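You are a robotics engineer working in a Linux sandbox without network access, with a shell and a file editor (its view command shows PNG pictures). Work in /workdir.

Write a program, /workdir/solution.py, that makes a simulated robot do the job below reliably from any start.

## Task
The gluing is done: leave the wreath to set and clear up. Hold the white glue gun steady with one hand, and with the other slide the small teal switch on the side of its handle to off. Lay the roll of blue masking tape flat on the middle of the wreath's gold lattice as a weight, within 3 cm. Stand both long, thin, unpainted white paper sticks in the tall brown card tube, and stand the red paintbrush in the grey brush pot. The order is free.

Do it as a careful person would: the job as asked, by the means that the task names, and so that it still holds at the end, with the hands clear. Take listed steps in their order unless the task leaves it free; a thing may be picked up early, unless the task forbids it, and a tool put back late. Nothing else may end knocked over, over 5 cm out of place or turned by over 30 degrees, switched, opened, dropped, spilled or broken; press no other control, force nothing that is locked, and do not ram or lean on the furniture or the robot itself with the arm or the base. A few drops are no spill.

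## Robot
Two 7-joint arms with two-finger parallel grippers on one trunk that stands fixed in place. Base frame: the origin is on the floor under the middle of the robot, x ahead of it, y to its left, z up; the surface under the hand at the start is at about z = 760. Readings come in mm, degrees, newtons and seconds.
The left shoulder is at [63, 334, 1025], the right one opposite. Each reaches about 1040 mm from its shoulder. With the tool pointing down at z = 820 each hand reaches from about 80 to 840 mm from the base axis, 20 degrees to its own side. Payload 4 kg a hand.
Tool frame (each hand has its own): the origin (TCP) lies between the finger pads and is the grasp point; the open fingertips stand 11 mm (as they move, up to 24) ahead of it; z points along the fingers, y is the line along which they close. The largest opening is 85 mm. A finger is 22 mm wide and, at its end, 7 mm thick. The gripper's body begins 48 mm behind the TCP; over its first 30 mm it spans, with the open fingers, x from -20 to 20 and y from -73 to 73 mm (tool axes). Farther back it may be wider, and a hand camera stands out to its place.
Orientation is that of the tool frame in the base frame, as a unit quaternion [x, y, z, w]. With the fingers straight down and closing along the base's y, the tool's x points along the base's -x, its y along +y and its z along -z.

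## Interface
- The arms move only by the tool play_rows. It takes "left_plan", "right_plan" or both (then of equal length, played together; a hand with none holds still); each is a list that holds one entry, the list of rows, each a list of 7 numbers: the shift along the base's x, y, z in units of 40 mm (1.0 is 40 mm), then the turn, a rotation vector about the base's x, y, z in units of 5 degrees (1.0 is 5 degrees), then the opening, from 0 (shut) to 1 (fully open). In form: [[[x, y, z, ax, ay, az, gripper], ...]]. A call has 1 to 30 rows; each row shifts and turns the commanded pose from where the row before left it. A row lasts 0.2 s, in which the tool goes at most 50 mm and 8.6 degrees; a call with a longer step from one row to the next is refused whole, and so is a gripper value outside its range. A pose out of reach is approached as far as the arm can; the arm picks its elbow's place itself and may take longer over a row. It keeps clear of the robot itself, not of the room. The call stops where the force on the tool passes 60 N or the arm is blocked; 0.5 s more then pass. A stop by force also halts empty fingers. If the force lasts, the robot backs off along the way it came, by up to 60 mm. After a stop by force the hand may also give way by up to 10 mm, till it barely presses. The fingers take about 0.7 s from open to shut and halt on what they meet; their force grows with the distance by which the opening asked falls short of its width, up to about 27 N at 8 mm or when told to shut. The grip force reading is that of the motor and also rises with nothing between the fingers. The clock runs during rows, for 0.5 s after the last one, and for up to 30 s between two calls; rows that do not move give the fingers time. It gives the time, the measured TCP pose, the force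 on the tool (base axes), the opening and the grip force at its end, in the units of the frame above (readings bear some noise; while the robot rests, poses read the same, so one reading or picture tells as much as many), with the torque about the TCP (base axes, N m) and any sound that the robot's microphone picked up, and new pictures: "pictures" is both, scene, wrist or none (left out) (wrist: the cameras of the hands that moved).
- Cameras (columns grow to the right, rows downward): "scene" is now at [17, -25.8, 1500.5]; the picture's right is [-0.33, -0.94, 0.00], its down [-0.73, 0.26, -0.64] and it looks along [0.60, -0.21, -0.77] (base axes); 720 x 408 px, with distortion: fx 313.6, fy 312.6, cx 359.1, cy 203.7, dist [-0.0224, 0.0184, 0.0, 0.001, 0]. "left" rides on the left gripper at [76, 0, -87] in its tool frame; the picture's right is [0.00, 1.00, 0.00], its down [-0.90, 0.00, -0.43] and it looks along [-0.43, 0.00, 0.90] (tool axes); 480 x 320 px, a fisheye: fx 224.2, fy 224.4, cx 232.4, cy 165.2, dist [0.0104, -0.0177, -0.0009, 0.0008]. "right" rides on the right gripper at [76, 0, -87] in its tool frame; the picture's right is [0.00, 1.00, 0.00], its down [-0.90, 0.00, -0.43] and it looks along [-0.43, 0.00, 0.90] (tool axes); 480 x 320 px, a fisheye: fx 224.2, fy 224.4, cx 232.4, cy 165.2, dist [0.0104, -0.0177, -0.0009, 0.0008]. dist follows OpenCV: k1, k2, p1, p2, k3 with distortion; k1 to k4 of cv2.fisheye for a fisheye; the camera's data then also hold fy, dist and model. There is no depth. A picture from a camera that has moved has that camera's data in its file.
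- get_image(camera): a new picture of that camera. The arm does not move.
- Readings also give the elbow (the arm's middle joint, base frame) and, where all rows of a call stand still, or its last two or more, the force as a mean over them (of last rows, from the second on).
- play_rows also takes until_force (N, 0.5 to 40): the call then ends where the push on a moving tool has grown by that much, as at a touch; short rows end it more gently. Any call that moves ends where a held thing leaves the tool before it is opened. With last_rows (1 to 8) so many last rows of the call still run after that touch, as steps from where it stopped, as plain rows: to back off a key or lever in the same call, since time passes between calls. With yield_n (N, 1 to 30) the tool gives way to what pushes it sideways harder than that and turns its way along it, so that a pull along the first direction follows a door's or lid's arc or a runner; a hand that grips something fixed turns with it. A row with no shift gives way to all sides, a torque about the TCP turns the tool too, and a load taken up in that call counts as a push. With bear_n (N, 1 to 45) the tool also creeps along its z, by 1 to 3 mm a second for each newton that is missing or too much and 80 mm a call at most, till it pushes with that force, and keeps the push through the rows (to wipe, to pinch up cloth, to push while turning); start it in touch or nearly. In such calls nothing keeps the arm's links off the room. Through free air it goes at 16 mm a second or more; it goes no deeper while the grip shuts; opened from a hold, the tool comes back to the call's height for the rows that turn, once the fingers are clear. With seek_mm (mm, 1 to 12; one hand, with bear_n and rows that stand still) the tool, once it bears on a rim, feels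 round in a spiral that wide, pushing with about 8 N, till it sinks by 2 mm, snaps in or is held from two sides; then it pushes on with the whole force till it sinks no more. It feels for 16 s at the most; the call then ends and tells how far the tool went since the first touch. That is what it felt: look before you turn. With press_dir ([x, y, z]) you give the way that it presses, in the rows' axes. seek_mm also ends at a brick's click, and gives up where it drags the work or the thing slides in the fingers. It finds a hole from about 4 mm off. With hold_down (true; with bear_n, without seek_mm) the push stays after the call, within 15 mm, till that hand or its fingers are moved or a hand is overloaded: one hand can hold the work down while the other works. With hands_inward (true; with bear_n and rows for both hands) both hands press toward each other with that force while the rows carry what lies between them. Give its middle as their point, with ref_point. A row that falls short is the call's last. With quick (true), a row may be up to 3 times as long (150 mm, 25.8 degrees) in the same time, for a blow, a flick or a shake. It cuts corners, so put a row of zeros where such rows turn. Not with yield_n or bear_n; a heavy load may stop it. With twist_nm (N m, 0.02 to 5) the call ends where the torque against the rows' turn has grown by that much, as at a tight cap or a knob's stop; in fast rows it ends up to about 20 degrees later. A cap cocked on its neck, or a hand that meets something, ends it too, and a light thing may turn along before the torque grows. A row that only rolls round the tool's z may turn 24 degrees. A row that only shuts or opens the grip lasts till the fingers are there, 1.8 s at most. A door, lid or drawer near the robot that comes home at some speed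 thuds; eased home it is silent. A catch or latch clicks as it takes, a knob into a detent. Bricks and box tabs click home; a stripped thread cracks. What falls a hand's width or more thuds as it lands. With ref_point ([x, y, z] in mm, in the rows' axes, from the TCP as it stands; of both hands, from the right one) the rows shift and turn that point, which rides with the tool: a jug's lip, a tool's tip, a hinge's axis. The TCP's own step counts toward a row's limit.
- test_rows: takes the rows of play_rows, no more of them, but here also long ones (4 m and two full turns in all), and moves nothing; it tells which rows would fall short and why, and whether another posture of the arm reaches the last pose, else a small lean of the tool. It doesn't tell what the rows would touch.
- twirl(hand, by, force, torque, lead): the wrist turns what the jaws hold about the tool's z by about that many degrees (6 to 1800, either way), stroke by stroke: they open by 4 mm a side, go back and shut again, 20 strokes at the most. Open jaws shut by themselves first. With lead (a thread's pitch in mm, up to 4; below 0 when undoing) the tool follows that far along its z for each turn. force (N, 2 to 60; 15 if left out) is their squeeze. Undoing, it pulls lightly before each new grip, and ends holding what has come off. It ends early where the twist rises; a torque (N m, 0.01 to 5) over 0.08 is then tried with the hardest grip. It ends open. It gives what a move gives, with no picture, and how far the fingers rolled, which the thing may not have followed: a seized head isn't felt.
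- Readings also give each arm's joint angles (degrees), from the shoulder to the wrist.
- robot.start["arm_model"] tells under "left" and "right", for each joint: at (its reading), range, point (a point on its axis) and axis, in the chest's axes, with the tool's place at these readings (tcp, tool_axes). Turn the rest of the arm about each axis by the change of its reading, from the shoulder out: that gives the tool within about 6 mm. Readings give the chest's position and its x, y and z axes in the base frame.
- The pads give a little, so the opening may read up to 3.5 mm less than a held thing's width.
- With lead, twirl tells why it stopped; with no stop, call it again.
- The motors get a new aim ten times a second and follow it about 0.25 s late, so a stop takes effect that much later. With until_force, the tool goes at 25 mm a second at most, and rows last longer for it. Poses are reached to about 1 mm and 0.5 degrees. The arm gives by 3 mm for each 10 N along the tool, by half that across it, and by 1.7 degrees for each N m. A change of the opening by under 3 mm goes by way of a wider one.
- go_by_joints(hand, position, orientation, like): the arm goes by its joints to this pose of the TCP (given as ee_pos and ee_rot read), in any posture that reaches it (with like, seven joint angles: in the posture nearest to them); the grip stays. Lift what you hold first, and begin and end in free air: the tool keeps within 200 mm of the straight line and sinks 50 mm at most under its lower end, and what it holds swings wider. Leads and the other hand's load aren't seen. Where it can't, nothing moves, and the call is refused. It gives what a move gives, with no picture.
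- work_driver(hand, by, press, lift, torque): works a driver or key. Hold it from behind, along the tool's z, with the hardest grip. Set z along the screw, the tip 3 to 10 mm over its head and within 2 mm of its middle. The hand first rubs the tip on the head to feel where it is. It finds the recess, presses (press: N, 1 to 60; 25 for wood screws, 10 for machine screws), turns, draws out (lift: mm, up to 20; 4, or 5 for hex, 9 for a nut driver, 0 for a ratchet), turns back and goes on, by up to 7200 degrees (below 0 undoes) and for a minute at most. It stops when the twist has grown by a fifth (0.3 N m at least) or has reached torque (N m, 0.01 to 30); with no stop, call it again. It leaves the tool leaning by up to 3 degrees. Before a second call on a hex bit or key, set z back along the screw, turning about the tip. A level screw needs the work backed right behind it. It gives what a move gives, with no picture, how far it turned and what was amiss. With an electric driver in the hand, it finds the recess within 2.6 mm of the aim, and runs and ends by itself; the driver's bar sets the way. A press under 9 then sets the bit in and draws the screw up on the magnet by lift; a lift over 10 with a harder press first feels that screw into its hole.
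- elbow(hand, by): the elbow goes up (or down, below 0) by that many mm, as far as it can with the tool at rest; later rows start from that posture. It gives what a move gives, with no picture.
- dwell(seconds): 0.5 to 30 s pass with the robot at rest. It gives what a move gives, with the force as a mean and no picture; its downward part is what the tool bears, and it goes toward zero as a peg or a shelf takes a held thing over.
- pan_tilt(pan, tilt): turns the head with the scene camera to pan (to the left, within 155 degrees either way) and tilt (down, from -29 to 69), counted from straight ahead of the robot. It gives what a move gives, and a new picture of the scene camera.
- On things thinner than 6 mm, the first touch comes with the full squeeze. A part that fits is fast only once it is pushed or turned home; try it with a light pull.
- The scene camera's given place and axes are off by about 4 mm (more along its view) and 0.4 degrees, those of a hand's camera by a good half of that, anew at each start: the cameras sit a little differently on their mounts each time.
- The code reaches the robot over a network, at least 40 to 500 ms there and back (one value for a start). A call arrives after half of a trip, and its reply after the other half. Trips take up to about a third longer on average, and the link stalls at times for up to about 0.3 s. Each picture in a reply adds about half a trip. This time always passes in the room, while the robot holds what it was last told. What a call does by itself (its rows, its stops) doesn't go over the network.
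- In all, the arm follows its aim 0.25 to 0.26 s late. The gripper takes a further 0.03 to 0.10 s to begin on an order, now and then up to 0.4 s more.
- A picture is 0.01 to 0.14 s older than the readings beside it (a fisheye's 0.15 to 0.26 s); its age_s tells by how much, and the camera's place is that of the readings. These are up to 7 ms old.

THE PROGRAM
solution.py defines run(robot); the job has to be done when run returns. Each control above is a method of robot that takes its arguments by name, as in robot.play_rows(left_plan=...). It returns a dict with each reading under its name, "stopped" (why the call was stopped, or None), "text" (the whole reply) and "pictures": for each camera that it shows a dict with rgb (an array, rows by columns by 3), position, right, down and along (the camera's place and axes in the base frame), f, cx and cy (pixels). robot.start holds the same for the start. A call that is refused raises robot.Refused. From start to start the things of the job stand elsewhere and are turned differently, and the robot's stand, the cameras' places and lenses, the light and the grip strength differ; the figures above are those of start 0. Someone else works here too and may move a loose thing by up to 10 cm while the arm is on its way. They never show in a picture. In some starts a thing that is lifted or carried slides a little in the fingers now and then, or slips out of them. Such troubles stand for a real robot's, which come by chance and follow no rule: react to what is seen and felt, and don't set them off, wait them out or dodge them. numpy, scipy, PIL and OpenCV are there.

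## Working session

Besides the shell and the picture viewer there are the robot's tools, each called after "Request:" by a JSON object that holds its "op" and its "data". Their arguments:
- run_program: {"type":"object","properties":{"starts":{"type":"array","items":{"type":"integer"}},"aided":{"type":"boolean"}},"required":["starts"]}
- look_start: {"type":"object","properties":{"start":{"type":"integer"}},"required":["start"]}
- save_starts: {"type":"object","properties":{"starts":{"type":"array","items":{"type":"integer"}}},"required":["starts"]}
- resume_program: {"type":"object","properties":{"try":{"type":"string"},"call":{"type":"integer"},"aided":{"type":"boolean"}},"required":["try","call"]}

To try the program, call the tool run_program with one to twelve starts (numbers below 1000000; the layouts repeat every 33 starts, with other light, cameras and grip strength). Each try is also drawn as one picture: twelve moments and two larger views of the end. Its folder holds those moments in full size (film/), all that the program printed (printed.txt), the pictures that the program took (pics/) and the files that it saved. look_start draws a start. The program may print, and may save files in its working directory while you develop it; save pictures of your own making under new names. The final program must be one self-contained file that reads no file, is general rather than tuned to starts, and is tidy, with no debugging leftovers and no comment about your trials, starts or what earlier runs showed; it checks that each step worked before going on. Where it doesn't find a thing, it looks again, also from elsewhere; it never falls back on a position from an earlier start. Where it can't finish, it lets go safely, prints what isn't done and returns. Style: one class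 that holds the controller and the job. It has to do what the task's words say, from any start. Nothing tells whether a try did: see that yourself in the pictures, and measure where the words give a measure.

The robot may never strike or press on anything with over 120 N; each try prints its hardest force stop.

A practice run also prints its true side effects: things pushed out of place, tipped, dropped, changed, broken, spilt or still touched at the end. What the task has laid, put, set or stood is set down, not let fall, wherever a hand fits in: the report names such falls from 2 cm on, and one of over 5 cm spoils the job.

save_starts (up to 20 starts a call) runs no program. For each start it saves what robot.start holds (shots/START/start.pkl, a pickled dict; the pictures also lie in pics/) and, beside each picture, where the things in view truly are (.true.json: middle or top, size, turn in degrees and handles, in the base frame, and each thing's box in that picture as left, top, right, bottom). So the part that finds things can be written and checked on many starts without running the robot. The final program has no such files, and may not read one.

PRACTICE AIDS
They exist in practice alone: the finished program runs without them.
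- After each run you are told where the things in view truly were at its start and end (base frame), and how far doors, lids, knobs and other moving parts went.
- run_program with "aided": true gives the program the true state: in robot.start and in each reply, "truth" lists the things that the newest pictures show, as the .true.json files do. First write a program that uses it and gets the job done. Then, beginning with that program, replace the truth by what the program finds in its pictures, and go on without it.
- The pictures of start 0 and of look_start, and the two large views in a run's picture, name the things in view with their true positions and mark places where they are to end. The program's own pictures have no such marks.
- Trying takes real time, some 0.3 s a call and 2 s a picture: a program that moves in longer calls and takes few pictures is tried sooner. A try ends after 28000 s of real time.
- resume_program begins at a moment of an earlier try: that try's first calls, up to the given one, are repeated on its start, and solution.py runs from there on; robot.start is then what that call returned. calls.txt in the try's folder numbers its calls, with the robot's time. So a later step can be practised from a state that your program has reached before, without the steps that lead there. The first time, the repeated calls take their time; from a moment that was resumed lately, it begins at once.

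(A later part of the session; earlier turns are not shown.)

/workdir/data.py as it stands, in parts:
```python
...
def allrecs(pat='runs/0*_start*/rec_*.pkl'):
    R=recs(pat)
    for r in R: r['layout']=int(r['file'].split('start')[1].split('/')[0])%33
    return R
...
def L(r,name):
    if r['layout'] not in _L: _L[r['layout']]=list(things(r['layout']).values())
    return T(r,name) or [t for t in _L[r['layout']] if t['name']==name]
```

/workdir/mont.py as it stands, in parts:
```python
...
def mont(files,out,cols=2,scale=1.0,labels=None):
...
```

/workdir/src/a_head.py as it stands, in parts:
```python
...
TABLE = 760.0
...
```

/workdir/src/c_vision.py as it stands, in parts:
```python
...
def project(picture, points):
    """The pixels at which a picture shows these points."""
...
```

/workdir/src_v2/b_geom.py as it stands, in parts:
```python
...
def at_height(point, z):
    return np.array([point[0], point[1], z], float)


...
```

```bash
cd /workdir && cat dev.py chk.py data.py vis.py t_rods.py; ls; ls runs; ls runs/012*/ | head -60; cat ev13.py
```

```text
import pickle, time as _time
def log(*a):
    with open('log.txt','a') as f: f.write(' '.join(map(str,a))+'\n')
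_print=print
def print(*a):
    log('PRINT',*a); _print(*a)
class Dev(WreathJob):
    verbose = True
    ncall = 0
    def call(self, control, **a):
        r = WreathJob.call(self, control, **a)
        self.ncall += 1
        Dev.me = self
        self.watch_truth(r)
        hand = a.get('hand') or ('left' if 'left_plan' in a else 'right' if 'right_plan' in a else None)
        if hand and self.verbose:
            extra = {k: v for k, v in a.items() if k not in ('hand', 'left_plan', 'right_plan', 'position', 'orientation', 'like')}
            s = f"#{self.ncall} t={r['time']} {control[:4]} {hand[0]} {r[hand+'_ee_pos']} F{r[hand+'_force']} w{r[hand+'_gripper_width']} g{r[hand+'_grasp_force']} {extra or ''}"
            if 'like' in a: s += f" dq={np.abs(self.joints(hand)-a['like']).max():.1f} dp={np.linalg.norm(self.pose(hand)[0]-a['position']):.1f} J{np.round(self.joints(hand)).astype(int).tolist()}" + (f" LIKE{np.round(a['like']).astype(int).tolist()}" if np.abs(self.joints(hand)-a['like']).max()>10 else '')
            if r['stopped']: s += ' touch' if 'as much as was asked' in r['stopped'] else ' STOP ' + str(r['stopped'])
            snd = [l for l in r['text'].split('\n') if 'sound' in l or 'heard' in l]
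            log(s, *snd)
        return r
    def true(self, name):
        return [t for t in self.state.get('truth', []) if t['name'] == name]
    nshot = 0
    last = None
    def record(self, what, picture):
        if picture is self.last: return self.nshot
        self.last = picture; self.nshot += 1
        p = {k: v for k, v in picture.items() if k not in ('light', 'colour', *TINTS)}; p['rgb'] = cv2.imencode('.png', picture['rgb'])[1]
        pickle.dump(dict(what=what, picture=p, truth=self.state.get('truth'), call=self.ncall,
                         poses={h: self.pose(h) for h in HANDS}, joints={h: self.joints(h) for h in HANDS}, widths={h: self.width(h) for h in HANDS}),
                    open('rec_%03d_%s.pkl' % (self.nshot, what.replace(' ', '_')), 'wb'))
        return self.nshot
    def watch_truth(self, r): pass
def _fmt(x):
    if isinstance(x, dict): return '%s a%.1f' % (_fmt(x['switch']), x['angle'])
    if isinstance(x, list): return ' & '.join(map(_fmt, x))
    if isinstance(x, np.ndarray): return str(np.round(x[..., :2] if x.ndim > 1 else x).astype(int).tolist()).replace(' ', '')
    return '%.1f' % x if isinstance(x, float) else str(x)
def _wrap(name):
    f = globals()[name]
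    def g(picture, *a):
        DBG.clear(); x = f(picture, *a)
        tag = a[0] if a and isinstance(a[0], str) else ''
        n = Dev.me.record((name + ' ' + tag).strip(), picture)
        log('  ?', n, 'hand' if picture['model'] == 'fisheye' else 'head', name, tag, _fmt(x), 'q', *['%.2f' % q for q in DBG])
        return x
    globals()[name] = g
DBG = globals().get('DBG', [])
for _n in 'find_table find_holder find_wreath find_tape follow_tape find_gun shows_trigger find_dot find_rods follow_rod held_top held_swing find_standing'.split(): _wrap(_n)
def run(robot):
    Dev(robot).run()
# summary of runs: troubles and weakest scores
import sys,glob,re
for d in sorted(glob.glob(sys.argv[1])):
    L=open(d+'/log.txt').read().split('\n'); q={}
    for l in L:
        if l.startswith('  ?'):
            w=l.split(); k=w[2][:2]+':'+w[3].replace('find_','')[:6]+(':'+w[4][:2] if w[4] in('tube','pot','teal','light','brush','stick') else '')
            v=[float(x) for x in l.split(' q')[1].split()]
            if 'None' in l:
                if 'light' not in k and 'rods' not in k: q.setdefault('NONE '+k,[]).extend(v)
            elif 'held_t' in k: q.setdefault(k,[]).append(float(w[4]))
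            else: q.setdefault(k,[]).extend(v)
    t=[l for l in L if l.startswith('#')][-1].split()[1]
    print(d.split('/')[1],t,*[l[6:90] for l in L if l.startswith('PRINT')],*[l[:150] for l in L if 'STOP' in l or 'LIKE' in l],sep=' | ')
    if len(sys.argv)>2: print('    ',' '.join('%s=%s'%(k,'%.2f'%min(v) if 'held_t' not in k else '/'.join('%d'%x for x in v)) for k,v in q.items() if v))
import pickle,glob,json,numpy as np,cv2
from recs import *
from tr import things
def shots():
    out=[]
    for d in sorted(glob.glob('shots/*'),key=lambda d:int(d.split('/')[1])):
        s=int(d.split('/')[1]); st=pickle.load(open(d+'/start.pkl','rb'))
        out.append(dict(what='shot',picture=st['pictures']['scene'],truth=json.load(open(d+'/pics/000_scene.true.json'))['things'],file=d,layout=s%33))
    return out
def allrecs(pat='runs/0*_start*/rec_*.pkl'):
    R=recs(pat)
    for r in R: r['layout']=int(r['file'].split('start')[1].split('/')[0])%33
    return R
def T(r,name): return [t for t in (r['truth'] or []) if t['name']==name]
_L={}
def L(r,name):
    if r['layout'] not in _L: _L[r['layout']]=list(things(r['layout']).values())
    return T(r,name) or [t for t in _L[r['layout']] if t['name']==name]
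from data import *
import time
exec(''.join(open(f).read() for f in sorted(glob.glob('src/[a-c]*_*.py'))))
def P(r):
    if 'light' not in r['picture']: r['picture']=read_colours(r['picture'])
    return r['picture']
def cam(r): return 'hand' if r['picture']['model']=='fisheye' else 'head'

class T(Dev):
    def look_into(self, kind):
        global find_standing
        known = list(self.leaning[kind])
        def fake(picture, kind, centre):
            self.record("into " + kind, picture); return known
        find_standing = fake
        Dev.look_into(self, kind)
    def run(self):
        self.attempt(self.stand_rods, "brush")
        self.attempt(self.stand_rods, "stick")
        self.rest()
def run(robot):
    T(robot).run()
__pycache__
aided.py
base.py
cam0.py
chk.py
data.py
dev.py
dev_v1.py
ev1.py
ev10.py
ev11.py
ev12.py
ev13.py
ev2.py
ev3.py
ev4.py
ev5.py
ev6.py
ev7.py
ev8.py
ev9.py
exp1.py
exp2.py
exp3.py
kin0.py
ksim.py
ksim2.py
m1.py
m2.py
m3.py
m4.py
m5.py
m6.py
mk.sh
mont.py
o1.txt
o2.txt
pics
plan_all.py
plan_gun.py
plan_rest.py
recs.py
runs
shots
solution.py
src
src_v1
src_v2
start0
t1.py
t2.py
t3.py
t4.py
t5.py
t6.py
t7.py
t8.py
t_draw.py
t_rods.py
tr.py
v
vis.py
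003_start0
004_start0
004_start2
005_start2
006_start0
007_start0
007_start1
007_start2
007_start3
008_start1
008_start14
008_start16
008_start18
008_start19
008_start24
008_start31
008_start9
009_start37
009_start38
009_start39
009_start43
010_start37
010_start39
010_start40
010_start41
010_start44
010_start45
010_start46
010_start48
011_start44
012_start50
012_start53
012_start54
012_start56
runs/012_start50/:
calls.txt
film
film.png
log.txt
pics
printed.txt
rec_001_find_table.pkl
rec_002_follow_rod_brush.pkl
rec_003_held_top.pkl
rec_004_find_holder_pot.pkl
rec_005_find_holder_pot.pkl
rec_006_into_brush.pkl
rec_007_find_table.pkl
rec_008_find_table.pkl
rec_009_follow_rod_stick.pkl
rec_010_follow_rod_stick.pkl
rec_011_follow_rod_stick.pkl
rec_012_held_top.pkl
rec_013_find_holder_tube.pkl
rec_014_find_holder_tube.pkl
rec_015_into_stick.pkl
rec_016_find_table.pkl
rec_017_follow_rod_stick.pkl
rec_018_held_top.pkl
rec_019_find_holder_tube.pkl
rec_020_find_holder_tube.pkl
rec_021_into_stick.pkl
rec_022_find_table.pkl
solution.py

runs/012_start53/:
calls.txt
film
film.png
log.txt
pics
printed.txt
rec_001_find_table.pkl
rec_002_follow_rod_brush.pkl
rec_003_held_top.pkl
rec_004_find_holder_pot.pkl
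rec_005_find_holder_pot.pkl
rec_006_into_brush.pkl
rec_007_find_table.pkl
rec_008_find_table.pkl
rec_009_follow_rod_stick.pkl
rec_010_held_top.pkl
rec_011_find_holder_tube.pkl
rec_012_find_holder_tube.pkl
rec_013_into_stick.pkl
rec_014_find_table.pkl
rec_015_follow_rod_stick.pkl
rec_016_held_top.pkl
rec_017_find_holder_tube.pkl
rec_018_find_holder_tube.pkl
rec_019_into_stick.pkl
rec_020_find_table.pkl
solution.py

from ev12 import *
import vis
def line_end(picture,start,along,across,length,sig=2,box=11,lo=-0.8,hi=0.3,share=0.5):
    ahead, aside = np.arange(length), np.arange(-20.0, 20.1, 0.5)
    points = start + ahead[:,None,None]*along + aside[:,None]*across
    light = np.nan_to_num(sample(picture, "light", points))
    fine = ndimage.uniform_filter1d(np.abs(ndimage.gaussian_filter(light, (2.5, sig), order=(0, 2))), box) + 1e-5
    line = fine[:, np.argmax(fine[:30].mean(0) * (np.abs(aside) < 5))]
    between = np.percentile(fine, 35)**(1-share) * np.percentile(line[:30], 30)**share
    return ahead[np.argmax(np.cumsum(np.clip(np.log(line / between), lo, hi)))]
memo={}
def base(p,k,near,blue):
    key=(id(p),near.tobytes(),blue)
    if key not in memo:
        q={**p,'colour':p['colour']*blue}
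        x=follow_rod(q,k,near); memo[key]=(x,DBG[0])
    DBG[:]=[memo[key][1]]; return memo[key][0]
for blue in (1,0.4,0):
    evaluate(lambda p,k,n: base(p,k,n,blue),'blue%s'%blue)
    for kw in ({},{'share':0.65},{'share':0.75},{'share':0.65,'lo':-1.2}):
        def f(p,k,n):
            x=base(p,k,n,blue)
            if x is None: return x
            al=unit(x[1]-x[0]); return x+al*(line_end(p,x[1]-120*al,al,np.cross(UP,al),180,**kw)-120)
        E=evaluate(f,'   '+str(kw))
        print('        ',sorted({(e[4][7:9]+e[4][14:17]+e[4][21:24],int(e[0])) for e in E if abs(e[0])>14}))
```

```bash
cd /workdir && cat ev12.py ev11.py recs.py mont.py; cat ksim.py; cat runs/012_start56/log.txt | cut -c1-170 | head -150
```

```text
from vis import *
import sys
R=allrecs('runs/0*_start*/rec_*hover_stick.pkl')+allrecs('runs/0*_start*/rec_*follow_rod_stick.pkl')
cases=[]
for r in R:
    cam_p=np.array(r['picture']['position']); best=None
    for t in T(r,'unpainted paper stick'):
        if t['centre'][2]>800: continue
        e=np.array(t['centre'])+np.array([[-204],[204]])*heading(t['yaw'])
        for o in (1,-1):
            d=np.linalg.norm((e[::o][1]-cam_p)[:2])
            if best is None or d<best[0]: best=(d,e[::o])
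    if best and best[0]<45: cases.append((r,best[1]))
def evaluate(f,tag=''):
    E=[]
    for r,e in cases:
        al=unit(e[1]-e[0]); sd=np.cross(UP,al)
        for da in (-25,25):
            DBG.clear(); x=f(P(r),'stick',at_height(e[0],763)*0+e+da*al+np.array([[-3],[5]])*sd)
            if x is None: E.append((99,99,99,DBG[0],r['file'])); continue
            g=x[0]+325*unit(x[1]-x[0])
            E.append(((x[1]-e[1])@al,(g-e[1])@sd,(bearing(x[1]-x[0])-bearing(al)+180)%360-180,DBG[0],r['file']))
    A=np.array([e[:4] for e in E]); print(tag,len(A),'along',np.percentile(A[:,0],[0,5,25,50,75,95,100]).round(0),'lat',np.percentile(np.abs(A[:,1]),[50,95,100]).round(1),'ang',np.percentile(np.abs(A[:,2]),[50,95,100]).round(1),'q',np.percentile(A[:,3],[0,10,50]).round(2))
    return E
if __name__=='__main__':
    E=evaluate(follow_rod)
    print(sorted({(e[4][5:25],int(e[0])) for e in E if abs(e[0])>14}))
from vis import *
import sys
out={}
R=allrecs('runs/0*_start*/rec_*survey.pkl')+allrecs('runs/0*_start*/rec_*find_table.pkl')
for r in R[int(sys.argv[1])::2]:
    if cam(r)!='head' or min(abs(p[0][1]) for p in r['poses'].values())<560 or min(r['widths'].values())<10 and min(r['widths'].values())>2: continue
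    for kind,name,h,hh in (('stick','unpainted paper stick','tall card tube','tube'),('brush','art brush','brush pot','pot')):
        if not T(r,h): continue
        c=np.array(T(r,h)[0]['centre']); S=[t for t in T(r,name) if t['centre'][2]>830 and np.linalg.norm((t['centre']-c)[:2])<50]
        est=find_holder(P(r),hh,c)
        if est is None: print('no holder',r['file']); continue
        DBG.clear(); f=find_standing(P(r),kind,est); err=min([abs((f-bearing(t['centre']-c)+180)%360-180) for t in S],default=0)
        out.setdefault((kind,len(S)),[]).append((round(float(DBG[0]),2),int(err),r['file'][5:].replace('_start','s').split('/rec_')[0]+'/'+r['file'].split('rec_')[1][:3]))
    r['picture']=None
for k in sorted(out):
    v=sorted(out[k]); print(k,len(v),'lo',v[:4],'hi',v[-4:],'err',sorted(e for _,e,_ in v)[-12:])
import pickle,glob,cv2,numpy as np
def load(f):
    r=pickle.load(open(f,'rb')); r['picture']['rgb']=cv2.imdecode(r['picture']['rgb'],1); r['file']=f; return r
def recs(pat): return [load(f) for f in sorted(glob.glob(pat))]
def bgr(r): return r['picture']['rgb'][...,::-1].copy()
import sys,cv2,numpy as np
def mont(files,out,cols=2,scale=1.0,labels=None):
    ims=[cv2.imread(f) if isinstance(f,str) else f for f in files]
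    ims=[cv2.resize(i,None,fx=scale,fy=scale,interpolation=cv2.INTER_CUBIC if scale>1 else cv2.INTER_AREA) for i in ims]
    h=max(i.shape[0] for i in ims); w=max(i.shape[1] for i in ims)
    rows=(len(ims)+cols-1)//cols
    M=np.zeros((rows*h,cols*w,3),np.uint8)
    for k,i in enumerate(ims):
        r,c=divmod(k,cols); M[r*h:r*h+i.shape[0],c*w:c*w+i.shape[1]]=i
        if labels: cv2.putText(M,str(labels[k]),(c*w+4,r*h+16),0,0.55,(0,0,255),2)
    cv2.imwrite(out,M)
if __name__=='__main__':
    mont(sys.argv[4:],sys.argv[1],int(sys.argv[2]),float(sys.argv[3]))
# kinematic dry run of the whole job with true places
import sys, pickle, time, numpy as np, glob
exec(''.join(open(f).read() for f in sorted(glob.glob('src/[a-y]*_*.py'))))
from tr import things
def ends(t):
    d = heading(t['yaw']) * t['size'][0] / 2
    return np.array([np.array(t['centre']) - d, np.array(t['centre']) + d])
class Fake:
    class Refused(Exception): pass
    def __init__(s,n):
        s.start=pickle.load(open(f'shots/{n}/start.pkl','rb')); T=list(things(n).values()); g=lambda n:[t for t in T if t['name']==n]
        t=g('glue gun')[0]; a=t['yaw']+90; gx=t['centre']; s.gun_x,s.gun_y=gx[:2]
        s.gun=dict(switch=at_height(np.array(gx) + turn(UP, a) @ [15.5, 47.7, 0], SWITCH_TOP), angle=a); s.slid=0
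        s.hold={'tube':at_height(g('tall card tube')[0]['centre'],TABLE),'pot':at_height(g('brush pot')[0]['centre'],TABLE)}
        s.tape=np.array(g('masking tape')[0]['centre'])-[0,0,12]; s.mid=np.array(g('lattice')[0]['top'])
        s.rods={'brush':[ends(t) for t in g('art brush') if abs(t['centre'][1]-gx[1]-237)>8],'stick':[ends(t) for t in g('unpainted paper stick')]}
        s.legs=0; s.maxz=0; s.len=0
class K(WreathJob):
    def put(s,hand,j):
        _,_,p,A=forward(s.arms[hand],j); s.state[hand+'_joint angles']=list(j); s.state[hand+'_ee_pos']=p[0]; s.state[hand+'_ee_rot']=Rotation.from_matrix(A[0]).as_quat()
        s.robot.maxz=max(s.robot.maxz,p[0][2])
    def call(s,c,**a):
        if c=='go_by_joints': s.robot.len+=np.linalg.norm(a['like']-s.joints(a['hand'])); s.put(a['hand'],np.array(a['like'])); s.robot.legs+=1
        return {'stopped':None}
    def play(s,hand,shift=(0,0,0),spin=(0,0,0),**k):
        p,A=s.pose(hand); j,ok=converge(s.arms[hand],s.joints(hand)[None],p+shift,(Rotation.from_rotvec(spin,degrees=True).as_matrix()@A)[None],12)
        if not ok[0] or s.joint_room(hand,j)[0]<0: print('   short',hand,np.round(p),np.round(shift),np.round(j))
        s.put(hand,j[0])
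    def touch(s,hand,shift,**k): s.play(hand,np.array(shift)*0.5); s.robot.slid+=abs(shift[2])<1; return True
    def photo(s,c): return None
    def grip(s,hand,o):
        s.opening[hand]=o; s.state[hand+'_grasp_force']=20; s.state[hand+'_gripper_width']=o or getattr(s,'next',{'left':38,'right':0})[hand]; return s.width(hand)
    def take_tape(s,*a): s.next={h:20 for h in HANDS}; r=WreathJob.take_tape(s,*a); s.robot.tape=s.robot.mid; return r
    def take_rod(s,hand,kind,rod):
        s.next={h:6 for h in HANDS}; s.kind=kind; WreathJob.take_rod(s,hand,kind,rod); s.log.append(hand[0])
        s.robot.rods[kind]=[e for e in s.robot.rods[kind] if np.linalg.norm(e.mean(0)-rod.mean(0))>5]
    def route(s,hand,goal):
        t0=time.time(); r=WreathJob.route(s,hand,goal)
        if len(s.load[hand]) and 0:
            pts=[s.joints(hand)]+r; q=np.vstack([np.linspace(a,b,20) for a,b in zip(pts,pts[1:])]); i=s.inset(hand,q)
            s.log.append('[%d %d %d]'%(i[0],i.min(),i[-1]))
        if len(r)>4: s.log.append('%d/%.1fs'%(len(r),time.time()-t0))
        return r
    def let_go(s):
        WreathJob.let_go(s)
def find_table(p): return np.array([[F.gun_x-330,1100],[-820,F.gun_y+465]])
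def find_holder(p,h,n=None): return F.hold[h]
def find_gun(p): return F.gun
def find_dot(p,l,near,*a): return on_gun(F.gun,[0,7*F.slid,SWITCH_TOP]) if l=='teal' else on_gun(F.gun,LAMP) if F.slid else None
def find_wreath(p,n=None): return F.mid
def find_tape(p,*a): return F.tape
follow_tape=find_tape
def find_rods(p,k,*a): return F.rods[k] or None
def follow_rod(p,k,n): return n
def held_top(p,pose): return RODS[J.kind]['length']-RODS[J.kind]['held']
def held_swing(p,k,pose): return SW
def shows_trigger(*a): return True
def find_standing(p,k,c): return J.leaning[k]
SW=float(sys.argv[3]) if len(sys.argv)>3 else 0.
for n in range(int(sys.argv[1]),33,int(sys.argv[2])):
    F=Fake(n); J=K(F); J.log=[]; t0=time.time(); print(n,end=' ')
    _p=print; out=[]
    print=lambda *a,**k: out.append(' '.join(map(str,a)))
    J.run(); print=_p
    print(F.legs,int(F.len),int(F.maxz),'%.0fs'%(time.time()-t0),*J.log,'|',*out,flush=True)
#1 t=3.8 go_b r [501.0, -293.5, 1155.5] F[0.2, 0.1, -0.3] w85.2 g0.0  dq=3.8 dp=0.1 J[15, 16, 13, 68, -1, 93, 84]
#2 t=7.6 go_b r [484.1, -567.8, 1143.5] F[0.3, 0.0, -0.2] w85.2 g0.1  dq=1.0 dp=0.1 J[-12, 20, 20, 66, -1, 89, 26]
#3 t=10.0 go_b r [419.4, -620.3, 1270.1] F[-0.6, 0.4, 0.4] w85.2 g0.2  dq=3.6 dp=0.7 J[-16, 9, 28, 59, -4, 93, -3]
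#4 t=13.8 go_b l [422.1, 354.5, 1176.3] F[-0.2, 0.4, 0.5] w85.1 g0.1  dq=3.2 dp=0.5 J[6, 6, 9, 76, 2, 97, 94]
#5 t=17.6 go_b l [384.5, 568.4, 1183.1] F[0.8, -0.3, 0.3] w85.1 g0.0  dq=3.1 dp=0.3 J[-13, 12, 23, 70, 4, 98, 39]
#6 t=20.6 go_b l [419.6, 620.0, 1269.6] F[0.3, 0.3, -0.1] w85.1 g0.1  dq=2.1 dp=0.6 J[-15, 9, 30, 59, -4, 93, -2]
  ? 1 head find_table  [[304,1100],[-820,744]] q
  ? 1 head find_holder tube [364,-359,760] q 0.81
  ? 1 head find_holder pot [423,480,760] q 0.87
  ? 1 head find_rods brush [[533,-191],[521,34]] q 0.73
#9 t=26.3 play r [419.8, -620.1, 1269.8] F[0.5, 0.4, -0.6] w29.7 g0.1 
#10 t=28.7 go_b r [597.9, -364.0, 1090.9] F[0.3, 0.6, 0.5] w29.7 g0.0  dq=0.3 dp=0.7 J[5, 24, 8, 68, 3, 78, 26]
#11 t=31.3 go_b r [525.0, -40.9, 903.7] F[0.1, 0.0, 0.0] w29.7 g0.0  dq=1.2 dp=0.5 J[24, 40, -13, 77, 9, 64, 54]
  ? 2 hand follow_rod brush [[534,-184],[514,40]] q 1.49
#14 t=34.1 play r [520.1, -35.3, 903.3] F[-0.3, 0.7, -0.3] w29.7 g0.0 
#15 t=39.0 play r [520.5, -34.4, 798.9] F[0.6, 0.7, 0.3] w29.7 g0.1 {'until_force': 3}
#16 t=41.2 play r [521.3, -34.1, 783.5] F[0.4, 0.1, 1.2] w29.7 g0.2 {'until_force': 2.0} touch
#17 t=42.2 play r [521.2, -33.9, 784.7] F[-0.2, -0.3, -0.1] w29.7 g0.1 
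#18 t=43.9 play r [521.2, -33.9, 784.7] F[0.6, 0.0, -0.3] w9.3 g27.6 
#19 t=45.8 play r [521.1, -32.7, 900.6] F[-0.6, -0.4, -0.1] w9.3 g27.5 
  ? 3 hand held_top  80.0 q
#22 t=50.3 go_b r [543.5, 184.5, 948.2] F[-0.6, 0.0, -0.5] w9.3 g27.8  dq=0.9 dp=0.8 J[24, 49, -17, 65, -28, 52, 82]
#23 t=53.2 go_b r [645.8, 298.5, 1067.1] F[0.4, -0.1, -0.2] w9.3 g28.0  dq=0.4 dp=0.5 J[24, 57, -20, 54, -65, 39, 109]
#24 t=55.2 go_b r [427.7, 460.2, 1052.7] F[-0.6, 0.0, -0.3] w9.3 g27.8  dq=1.0 dp=0.5 J[39, 68, -24, 50, -88, 51, 123]
#25 t=56.2 play r [428.8, 460.1, 1053.0] F[-0.2, -0.6, 0.3] w9.3 g28.4 {'until_force': 3}
  ? 4 head find_holder pot [419,486,760] q 0.86
  ? 4 head held_swing brush -1.3 q 0.73
#28 t=62.4 play r [428.0, 460.6, 972.8] F[-0.1, -0.4, 0.1] w9.3 g28.1 {'until_force': 3}
  ? 5 head find_holder pot [419,485,760] q 0.84
  ? 5 head held_swing brush -1.7 q 0.66
#31 t=65.6 play r [427.8, 459.7, 954.6] F[-0.2, -0.2, -0.1] w9.3 g27.4 {'until_force': 3}
#32 t=68.0 play r [418.7, 496.2, 938.3] F[1.0, -0.4, 0.2] w9.3 g27.7 {'until_force': 3}
#33 t=71.0 play r [417.9, 496.7, 910.9] F[0.4, 0.4, 0.3] w9.3 g27.4 {'until_force': 2.0} touch
#34 t=72.6 play r [417.9, 496.6, 910.8] F[-0.2, -0.5, 0.4] w23.9 g0.2 
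#35 t=74.3 play r [435.8, 428.1, 937.9] F[0.0, -0.1, 0.0] w23.9 g0.0 
#36 t=78.4 go_b r [696.1, -67.5, 1091.4] F[1.2, -0.7, 0.1] w23.9 g0.1  dq=1.6 dp=0.5 J[11, 38, 4, 56, -37, 70, 53]
#37 t=82.1 go_b r [419.1, -620.3, 1269.7] F[0.2, 0.1, 0.9] w23.9 g0.1  dq=2.4 dp=1.0 J[-17, 9, 27, 59, -4, 92, -2]
#38 t=85.2 go_b l [448.9, 520.1, 1162.0] F[-0.3, 0.2, 0.2] w85.1 g0.1  dq=3.3 dp=0.5 J[3, 9, 30, 78, 1, 84, -42]
#39 t=88.1 go_b l [422.6, 420.3, 1061.3] F[0.6, 0.5, 0.1] w85.1 g0.0  dq=1.5 dp=0.3 J[25, 8, 36, 97, 5, 74, -80]
#40 t=89.4 play l [422.7, 420.4, 1061.2] F[0.2, 0.3, 0.9] w85.1 g0.0 
#43 t=93.9 go_b l [448.9, 520.4, 1162.1] F[0.1, -0.1, 0.5] w85.1 g0.1  dq=1.7 dp=0.7 J[6, 9, 34, 78, 0, 84, -41]
#44 t=96.8 go_b l [419.9, 620.2, 1269.5] F[0.2, 0.2, -0.6] w85.1 g0.1  dq=0.6 dp=0.5 J[-17, 9, 27, 59, -4, 92, -3]
  ? 7 head find_table  [[302,1100],[-820,744]] q
  ? 7 head find_holder tube [364,-359,760] q 0.81
  ? 7 head find_holder pot [424,480,760] q 0.86
  ? 7 head find_rods brush None q
  ? 8 head find_table  [[302,1100],[-820,744]] q
  ? 8 head find_holder tube [364,-359,760] q 0.81
  ? 8 head find_holder pot [424,480,760] q 0.85
  ? 8 head find_rods stick [[276,-276],[456,89]] & [[477,-255],[486,153]] q 0.76 0.73
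#49 t=107.4 play l [419.8, 619.7, 1269.9] F[-0.4, 0.0, -0.1] w29.6 g0.0 
#50 t=110.5 go_b l [643.3, 256.7, 1111.1] F[0.9, -0.1, -0.6] w29.6 g0.1  dq=1.1 dp=0.8 J[15, 32, 8, 52, 2, 87, 17]
#51 t=112.8 go_b l [478.5, -171.5, 903.8] F[0.4, 0.0, 0.2] w29.6 g0.0  dq=0.9 dp=0.9 J[47, 55, -9, 45, 8, 80, 38]
  ? 9 hand follow_rod stick [[472,155],[484,-253]] q 0.65
#54 t=116.7 play l [482.1, -171.7, 903.6] F[-0.1, -0.2, 0.2] w29.6 g0.1 
#55 t=121.6 play l [481.9, -169.2, 798.8] F[0.5, -0.3, -0.3] w29.6 g0.0 {'until_force': 3}
#56 t=123.7 play l [481.7, -169.4, 783.5] F[0.1, -0.3, 0.9] w29.6 g0.0 {'until_force': 2.0} touch
#57 t=124.7 play l [481.8, -169.4, 784.6] F[0.6, -0.6, 0.0] w29.6 g0.0 
#58 t=126.4 play l [481.9, -169.4, 784.6] F[-0.2, 0.5, 0.0] w5.6 g25.7 
#59 t=128.3 play l [480.8, -170.1, 900.5] F[0.4, 0.3, -1.3] w5.6 g26.3 
  ? 10 hand held_top  86.0 q
#62 t=132.7 go_b l [448.7, -275.5, 1139.0] F[-0.5, -0.8, 0.2] w5.6 g25.9  dq=1.4 dp=0.6 J[28, 45, -33, 48, -20, 66, 60]
#63 t=135.3 go_b l [419.4, -239.2, 1472.5] F[-0.5, -0.1, -0.7] w5.6 g26.2  dq=0.8 dp=0.6 J[9, 34, -55, 51, -50, 51, 87]
#64 t=136.8 go_b l [370.1, -339.5, 1349.5] F[0.6, 0.6, 0.0] w5.6 g26.0  dq=1.3 dp=0.8 J[19, 42, -54, 62, -57, 40, 89]
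#65 t=137.7 play l [368.5, -339.8, 1350.5] F[-0.1, -0.1, 1.0] w5.6 g26.2 {'until_force': 3}
  ? 11 head find_holder tube [366,-364,760] q 0.77
  ? 11 head held_swing stick -0.4 q 0.91
#68 t=144.0 play l [370.4, -340.5, 1271.0] F[0.9, 0.8, -0.2] w5.6 g25.5 {'until_force': 3}
  ? 12 head find_holder tube [366,-364,760] q 0.76
  ? 12 head held_swing stick -0.3 q 0.81
#71 t=152.2 play l [368.4, -337.6, 1128.6] F[-0.6, 0.0, -0.6] w5.6 g25.6 {'until_force': 3}
#72 t=154.3 play l [363.8, -367.7, 1114.4] F[0.7, 0.2, 0.0] w5.6 g26.1 {'until_force': 3}
#73 t=157.0 play l [362.5, -368.2, 1092.2] F[-0.7, -0.7, 1.0] w5.6 g26.3 {'until_force': 2.0} touch
#74 t=158.5 play l [362.1, -368.7, 1091.9] F[-0.3, -0.5, 0.5] w24.0 g0.0 
#75 t=160.3 play l [379.5, -300.7, 1116.8] F[-0.5, -0.4, 0.5] w24.0 g0.0 
#76 t=164.4 go_b l [636.6, 80.0, 1077.9] F[0.4, -0.4, 0.0] w24.0 g0.1  dq=1.6 dp=0.8 J[-4, 32, -18, 72, -32, 61, 58]
#77 t=166.9 go_b l [618.1, 378.9, 1152.8] F[0.5, 0.1, 0.5] w24.0 g0.0  dq=1.0 dp=0.5 J[-11, 21, 4, 66, -17, 77, 28]
#78 t=169.5 go_b l [419.8, 620.2, 1270.3] F[-0.2, -0.5, 0.2] w24.0 g0.0  dq=1.6 dp=0.4 J[-18, 9, 26, 59, -4, 93, -3]
#79 t=172.5 go_b r [459.3, -534.8, 1203.1] F[0.2, 0.2, -0.7] w23.9 g0.1  dq=0.6 dp=0.4 J[-40, 12, -16, 66, 2, 91, -1]
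#80 t=175.2 go_b r [460.1, -437.4, 1180.8] F[-0.3, -0.3, 0.6] w23.9 g0.0  dq=3.5 dp=0.4 J[-62, 13, -55, 74, 5, 88, 2]
#81 t=177.0 go_b r [448.3, -387.9, 1185.3] F[1.0, 0.6, 0.3] w23.9 g0.2  dq=3.0 dp=0.2 J[-74, 13, -76, 77, 7, 87, 4]
#82 t=179.1 go_b r [428.0, -340.3, 1201.0] F[-0.5, 1.8, -0.1] w23.9 g0.0  dq=0.2 dp=0.5 J[-89, 16, -102, 81, 12, 86, 3]
#83 t=181.5 go_b r [327.6, -380.3, 1235.4] F[1.6, -0.6, 0.1] w23.9 g0.0  dq=2.3 dp=0.5 J[-121, 27, -134, 85, 13, 94, 20]
#84 t=183.4 play r [328.0, -380.0, 1235.3] F[0.2, 0.2, -0.5] w85.1 g0.0 
#87 t=187.7 go_b r [402.3, -501.6, 1233.1] F[0.3, 0.8, 0.6] w85.1 g0.1  dq=1.7 dp=0.7 J[-99, 21, -96, 71, 17, 95, 1]
#88 t=190.3 go_b r [420.2, -620.6, 1270.3] F[0.1, 0.9, 0.0] w85.1 g0.0  dq=3.2 dp=0.7 J[-75, 16, -59, 57, 22, 96, -20]
  ? 14 head find_table  [[304,1100],[-820,744]] q
  ? 14 head find_holder tube [364,-359,760] q 0.79
  ? 14 head find_holder pot [426,480,760] q 0.84
  ? 14 head find_rods stick [[278,-274],[458,92]] q 0.77
#91 t=196.6 play l [420.2, 619.9, 1270.1] F[0.1, 0.8, -0.1] w29.9 g0.0 
#92 t=198.7 go_b l [590.2, 365.2, 1160.3] F[0.1, -0.6, -0.2] w29.9 g0.0  dq=2.0 dp=0.5 J[7, 21, 12, 61, 1, 85, 13]
#93 t=200.7 go_b l [556.7, 41.4, 1033.8] F[0.9, 0.3, 1.1] w29.9 g0.1  dq=2.1 dp=0.6 J[32, 33, -1, 64, 6, 77, 29]
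#94 t=202.7 go_b l [314.3, -199.2, 903.7] F[-0.7, 0.3, -0.2] w29.9 g0.1  dq=1.1 dp=0.5 J[59, 45, -10, 67, 8, 69, 47]
  ? 15 hand follow_rod stick [[460,115],[286,-254]] q 0.52
#97 t=205.8 play l [321.4, -179.3, 903.9] F[-0.5, 0.4, 0.1] w29.9 g0.0 
#98 t=210.7 play l [320.6, -179.8, 798.4] F[1.3, -0.3, 0.1] w29.9 g0.0 {'until_force': 3}
#99 t=212.9 play l [321.6, -179.3, 783.6] F[-0.9, 0.3, 0.8] w29.9 g0.0 {'until_force': 2.0} touch
#100 t=213.8 play l [321.3, -179.4, 784.6] F[0.3, 0.0, -0.1] w29.9 g0.1 
#101 t=215.5 play l [321.4, -179.5, 784.7] F[0.1, 0.2, 0.3] w5.8 g25.9 
#102 t=216.5 play l [321.4, -180.0, 805.7] F[-0.1, -0.1, -0.4] w5.8 g25.7 
#103 t=217.6 play l [355.2, -180.4, 809.2] F[-0.1, -0.6, -0.5] w5.8 g25.7 
#104 t=218.8 play l [393.8, -178.0, 815.5] F[-0.3, -0.6, 1.0] w5.8 g25.8 
#105 t=220.7 play l [392.8, -179.4, 899.3] F[-0.1, -0.3, 0.4] w5.8 g25.8 
  ? 16 hand held_top  105.0 q
#108 t=223.3 play l [379.1, -174.0, 918.7] F[0.6, 0.6, -0.6] w5.8 g25.8 
  ? 17 hand held_top  105.0 q
PRINT stand_rods: the stick is held at the wrong place
#111 t=225.8 play l [378.7, -174.1, 919.1] F[0.4, -1.0, 0.2] w5.8 g26.0 
#112 t=227.2 go_b l [320.8, -179.4, 899.4] F[-0.8, 0.0, 0.0] w5.8 g26.6  dq=1.3 dp=0.7 J[57, 43, -11, 71, 8, 67, 47]
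#113 t=233.0 play l [320.8, -180.1, 784.5] F[-0.1, -0.2, -0.7] w5.8 g25.4 {'until_force': 2.5} touch
#114 t=234.7 play l [320.7, -180.3, 785.5] F[0.7, 0.4, -1.0] w27.9 g0.0 
#115 t=236.1 play l [321.6, -179.7, 825.0] F[0.4, -0.3, -0.4] w27.9 g0.1 
#116 t=237.4 play l [323.1, -180.0, 908.6] F[-0.3, -1.2, -1.0] w27.9 g0.0 
#117 t=240.3 go_b l [554.9, 58.5, 1033.1] F[0.3, 0.3, 0.6] w27.9 g0.1  dq=0.7 dp=0.4 J[32, 32, 2, 66, 4, 77, 30]
#118 t=242.2 go_b l [585.2, 373.2, 1159.0] F[0.1, 1.0, -0.1] w27.9 g0.1  dq=1.2 dp=1.2 J[9, 21, 16, 62, 0, 85, 15]
#119 t=244.3 go_b l [418.9, 619.2, 1269.7] F[-0.1, -0.5, 0.2] w27.9 g0.1  dq=0.7 dp=1.4 J[-16, 9, 29, 60, -4, 92, -3]
  ? 18 head find_table  [[302,1100],[-820,744]] q
  ? 18 head find_holder tube [364,-359,760] q 0.79
  ? 18 head find_holder pot [425,479,760] q 0.85
  ? 18 head find_rods stick [[274,-272],[455,93]] q 0.81
#122 t=249.9 play l [419.9, 619.7, 1269.8] F[0.8, -0.2, 0.5] w30.1 g0.1 
#123 t=253.1 go_b l [598.8, 209.2, 1085.0] F[0.1, -0.1, 0.0] w30.1 g0.1  dq=0.4 dp=1.0 J[18, 28, 0, 63, 9, 82, 18]
#124 t=256.3 go_b l [312.0, -197.5, 904.8] F[-0.9, 0.1, 0.6] w30.1 g0.1  dq=0.7 dp=1.4 J[51, 47, -28, 67, 22, 71, 38]
  ? 19 hand follow_rod stick [[459,118],[285,-251]] q 0.53
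#127 t=259.3 play l [319.8, -175.0, 904.7] F[-0.2, 0.2, 0.3] w30.1 g0.1 
#128 t=265.0 play l [319.7, -175.9, 797.1] F[-0.2, -0.6, -0.5] w30.1 g0.0 {'until_force': 3}
#129 t=267.1 play l [319.1, -176.5, 783.6] F[0.0, 0.0, 1.3] w30.1 g0.0 {'until_force': 2.0} touch
#130 t=268.1 play l [318.8, -176.5, 784.5] F[0.0, -0.1, -0.1] w30.1 g0.1 
#131 t=269.6 play l [319.3, -176.3, 785.0] F[0.3, -1.0, -1.0] w5.8 g25.4 
#132 t=270.5 play l [318.1, -175.7, 805.2] F[-0.3, -0.4, 0.5] w5.8 g26.0 
#133 t=271.7 play l [354.9, -176.7, 809.8] F[0.4, 0.7, -0.1] w5.8 g25.7 
#134 t=272.8 play l [391.4, -177.4, 814.8] F[-0.2, 0.5, -0.7] w5.8 g26.0 
#135 t=275.3 play l [388.8, -176.3, 899.5] F[0.1, -0.3, 0.0] w5.8 g26.1 
  ? 20 hand held_top  105.0 q
#138 t=278.6 play l [375.5, -169.9, 919.2] F[0.1, -0.5, 0.5] w5.8 g25.9 
  ? 21 hand held_top  105.0 q
PRINT stand_rods: the stick is held at the wrong place
#141 t=281.1 play l [375.5, -170.0, 919.1] F[-0.6, -0.1, -0.3] w5.8 g25.7 
#142 t=283.3 go_b l [319.7, -175.9, 900.5] F[-0.6, -0.1, 1.0] w5.8 g25.4  dq=0.5 dp=0.8 J[48, 46, -29, 71, 22, 69, 37]
#143 t=289.0 play l [319.8, -177.5, 784.4] F[-0.3, 1.2, 1.0] w5.8 g25.8 {'until_force': 2.5} touch
#144 t=290.7 play l [319.7, -177.5, 784.4] F[0.3, -0.5, -0.3] w27.9 g0.1 
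#145 t=292.1 play l [320.0, -178.1, 824.3] F[1.0, -0.2, -0.9] w27.9 g0.0 
#146 t=293.4 play l [318.3, -177.0, 910.2] F[0.8, -1.4, 0.3] w27.9 g0.0 
#147 t=295.9 go_b l [592.8, 220.6, 1085.9] F[0.1, 1.0, 0.2] w27.9 g0.1  dq=1.2 dp=1.2 J[15, 27, -2, 64, 10, 82, 17]
#148 t=298.4 go_b l [419.7, 620.4, 1270.3] F[0.5, 0.4, 0.5] w27.9 g0.0  dq=1.4 dp=0.6 J[-17, 9, 27, 59, -3, 92, -3]
  ? 22 head find_table  [[302,1100],[-820,744]] q
  ? 22 head find_holder tube [364,-359,760] q 0.80
  ? 22 head find_holder pot [426,480,760] q 0.85
  ? 22 head find_rods stick [[272,-271],[452,95]] q 0.78
```

```bash
cd /workdir && cat > /tmp/m.py <<'E'
import sys; sys.path.insert(0,'/workdir')
from vis import *
from mont import mont
R=allrecs('runs/012_start*/rec_*into*.pkl')
ims=[];lab=[]
for r in R:
    h='tall card tube' if 'stick' in r['what'] else 'brush pot'
    c=np.array(L(r,h)[0]['centre']); 
    m=at_height(c,TABLE+(220 if 'stick' in r['what'] else 98))
    u,v=project(r['picture'],m[None]); u,v=int(u[0]),int(v[0])
    im=cv2.copyMakeBorder(bgr(r),80,80,80,80,0)[v:v+160,u:u+160]
    ims.append(im); lab.append(r['file'][14:16]+' '+r['file'].split('rec_')[1][:3])
mont(ims,'v/into.png',6,1.7,lab)
E
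python3 /tmp/m.py
```

```text
(no output)
```

View /workdir/v/into.png

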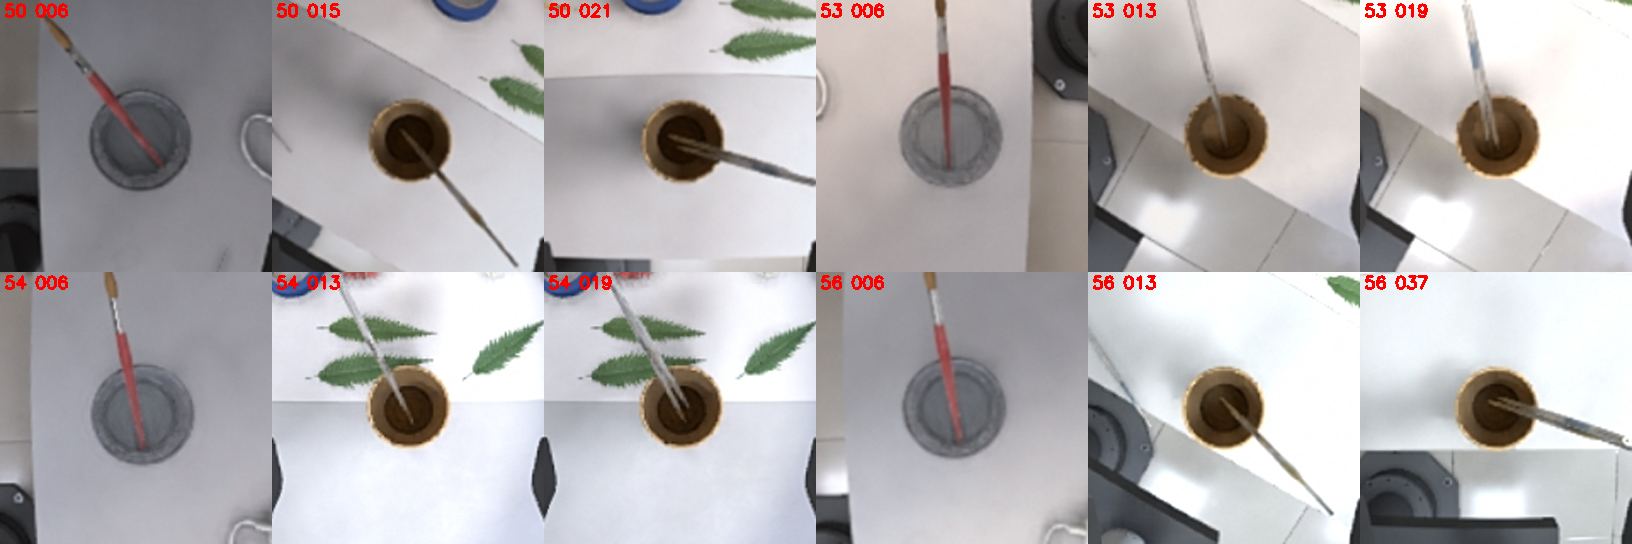

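```bash
cd /workdir && grep -h -B2 "STOP" runs/0{07,08,09,10,11,12}_*/log.txt | grep -v "^  ?" | cut -c1-230 | head -70
```

```text
#56 t=102.9 play r [731.5, -388.5, 791.4] F[0.7, -0.2, 0.6] w20.1 g32.8 
#57 t=104.8 play r [731.2, -387.9, 905.1] F[0.7, -0.2, -1.1] w20.1 g33.1 
#58 t=107.2 go_b r [771.9, -34.8, 914.9] F[-0.1, -0.5, 0.0] w0.0 g26.6  dq=1.1 dp=1.3 J[36, 57, 24, 46, -9, 58, -27] STOP stopped (right hand): the held thing left the tool; the commanded pose is now the measured one
--
#248 t=416.3 go_b r [261.6, -127.6, 944.6] F[-0.4, 0.2, -0.2] w0.0 g25.7  dq=1.3 dp=0.4 J[-25, 35, -75, 114, 13, 64, 24]
#249 t=417.2 go_b r [261.5, -127.7, 944.5] F[-0.2, 0.4, -0.5] w0.0 g26.2  dq=29.3 dp=99.3 J[-25, 35, -75, 114, 13, 64, 24] LIKE[-54, 36, -81, 113, -13, 69, 46] STOP stopped (right hand): the held thing left the tool; the commanded
--
#455 t=817.7 play r [792.8, -178.8, 934.0] F[-0.1, -0.7, 0.3] w0.0 g26.5 
PRINT weight_lattice: the right hand has lost what it held
#456 t=818.6 go_b r [792.8, -178.2, 933.9] F[0.6, 0.2, -0.5] w0.0 g26.5  dq=21.9 dp=366.9 J[16, 49, 8, 58, -3, 49, -6] LIKE[-1, 29, 16, 58, -3, 71, -4] STOP stopped (right hand): the held thing left the tool; the commanded pose is
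--
#77 t=127.1 play l [494.5, -276.2, 904.5] F[-0.4, -0.2, -0.8] w0.4 g19.8 
PRINT weight_lattice: the left hand has lost what it held
#78 t=128.0 go_b l [494.0, -276.9, 904.4] F[0.3, 0.4, -0.7] w0.4 g19.8  dq=35.4 dp=569.7 J[28, 59, -43, 60, 17, 46, 37] LIKE[6, 34, -7, 59, 7, 69, 17] STOP stopped (left hand): the held thing left the tool; the commanded pose is n
--
#93 t=155.0 play l [557.6, -287.9, 904.9] F[0.4, 0.6, -0.6] w0.0 g21.4 
PRINT weight_lattice: the left hand has lost what it held
#94 t=155.8 go_b l [557.5, -288.1, 904.5] F[-0.5, -0.4, 0.3] w0.0 g21.1  dq=29.0 dp=576.8 J[42, 56, -8, 54, -13, 43, 36] LIKE[13, 32, 10, 56, -8, 68, 17] STOP stopped (left hand): the held thing left the tool; the commanded pose i
--
#108 t=182.2 play l [620.2, -287.6, 793.1] F[0.2, -0.2, 0.1] w20.0 g28.2 
#109 t=184.0 play l [618.8, -288.1, 908.5] F[0.3, -0.3, -0.1] w19.8 g0.1  heard: thud
#110 t=185.2 go_b l [655.8, -253.5, 909.4] F[5.4, 4.4, 0.9] w0.2 g20.9  dq=16.1 dp=319.0 J[48, 59, 10, 45, -13, 44, 8] LIKE[32, 61, 25, 41, -23, 48, 1] STOP stopped (left hand): the held thing left the tool; the commanded pose is 
--
#161 t=298.2 play r [374.9, -53.9, 900.3] F[0.6, 0.0, -0.3] w5.9 g30.8 
#164 t=301.6 go_b r [415.5, -94.3, 970.2] F[0.2, -0.3, -0.4] w0.0 g26.8  dq=6.7 dp=33.6 J[-20, 39, -73, 97, 28, 66, 31] STOP stopped (right hand): the held thing left the tool; the commanded pose is now the measured one heard: thu
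--
#58 t=115.0 play r [750.1, -203.4, 790.7] F[-0.4, 0.4, 0.6] w19.3 g31.8 
#59 t=117.4 play r [749.1, -203.2, 905.6] F[0.6, 0.7, 0.1] w0.0 g23.4  STOP stopped in row 6 (right hand): the held thing left the tool; the commanded pose is now the measured one
--
#75 t=148.2 play r [719.8, -264.0, 791.4] F[0.9, 0.6, 0.7] w20.5 g32.0 
#76 t=150.6 play r [719.2, -263.6, 906.7] F[0.2, -0.3, 0.6] w0.1 g21.6  STOP stopped in row 6 (right hand): the held thing left the tool; the commanded pose is now the measured one
--
#16 t=43.3 play r [565.8, -34.1, 784.7] F[0.1, -0.4, 0.0] w5.6 g25.6 
#17 t=44.2 play r [564.0, -34.0, 798.5] F[0.5, -0.5, -0.6] w5.6 g26.1 
#18 t=47.7 play r [541.7, 27.5, 798.4] F[-0.7, -0.2, 0.9] w0.0 g23.1 {'until_force': 3} STOP stopped in row 3 (right hand): the held thing left the tool; the commanded pose is now the measured one
--
#53 t=104.3 play r [416.3, 172.1, 956.9] F[0.2, -0.1, 0.1] w9.1 g28.2 {'until_force': 3}
#54 t=106.6 play r [388.9, 199.6, 940.5] F[-1.0, -0.3, -0.6] w0.1 g13.3 {'until_force': 3}
#55 t=107.7 play r [389.3, 199.7, 940.0] F[-0.3, -0.2, 0.1] w0.1 g22.7 {'until_force': 2.0} STOP stopped in row 2 (right hand): the held thing left the tool; the commanded pose is now the measured onegrep: runs/007_*/log.txt: No such file or directory
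```

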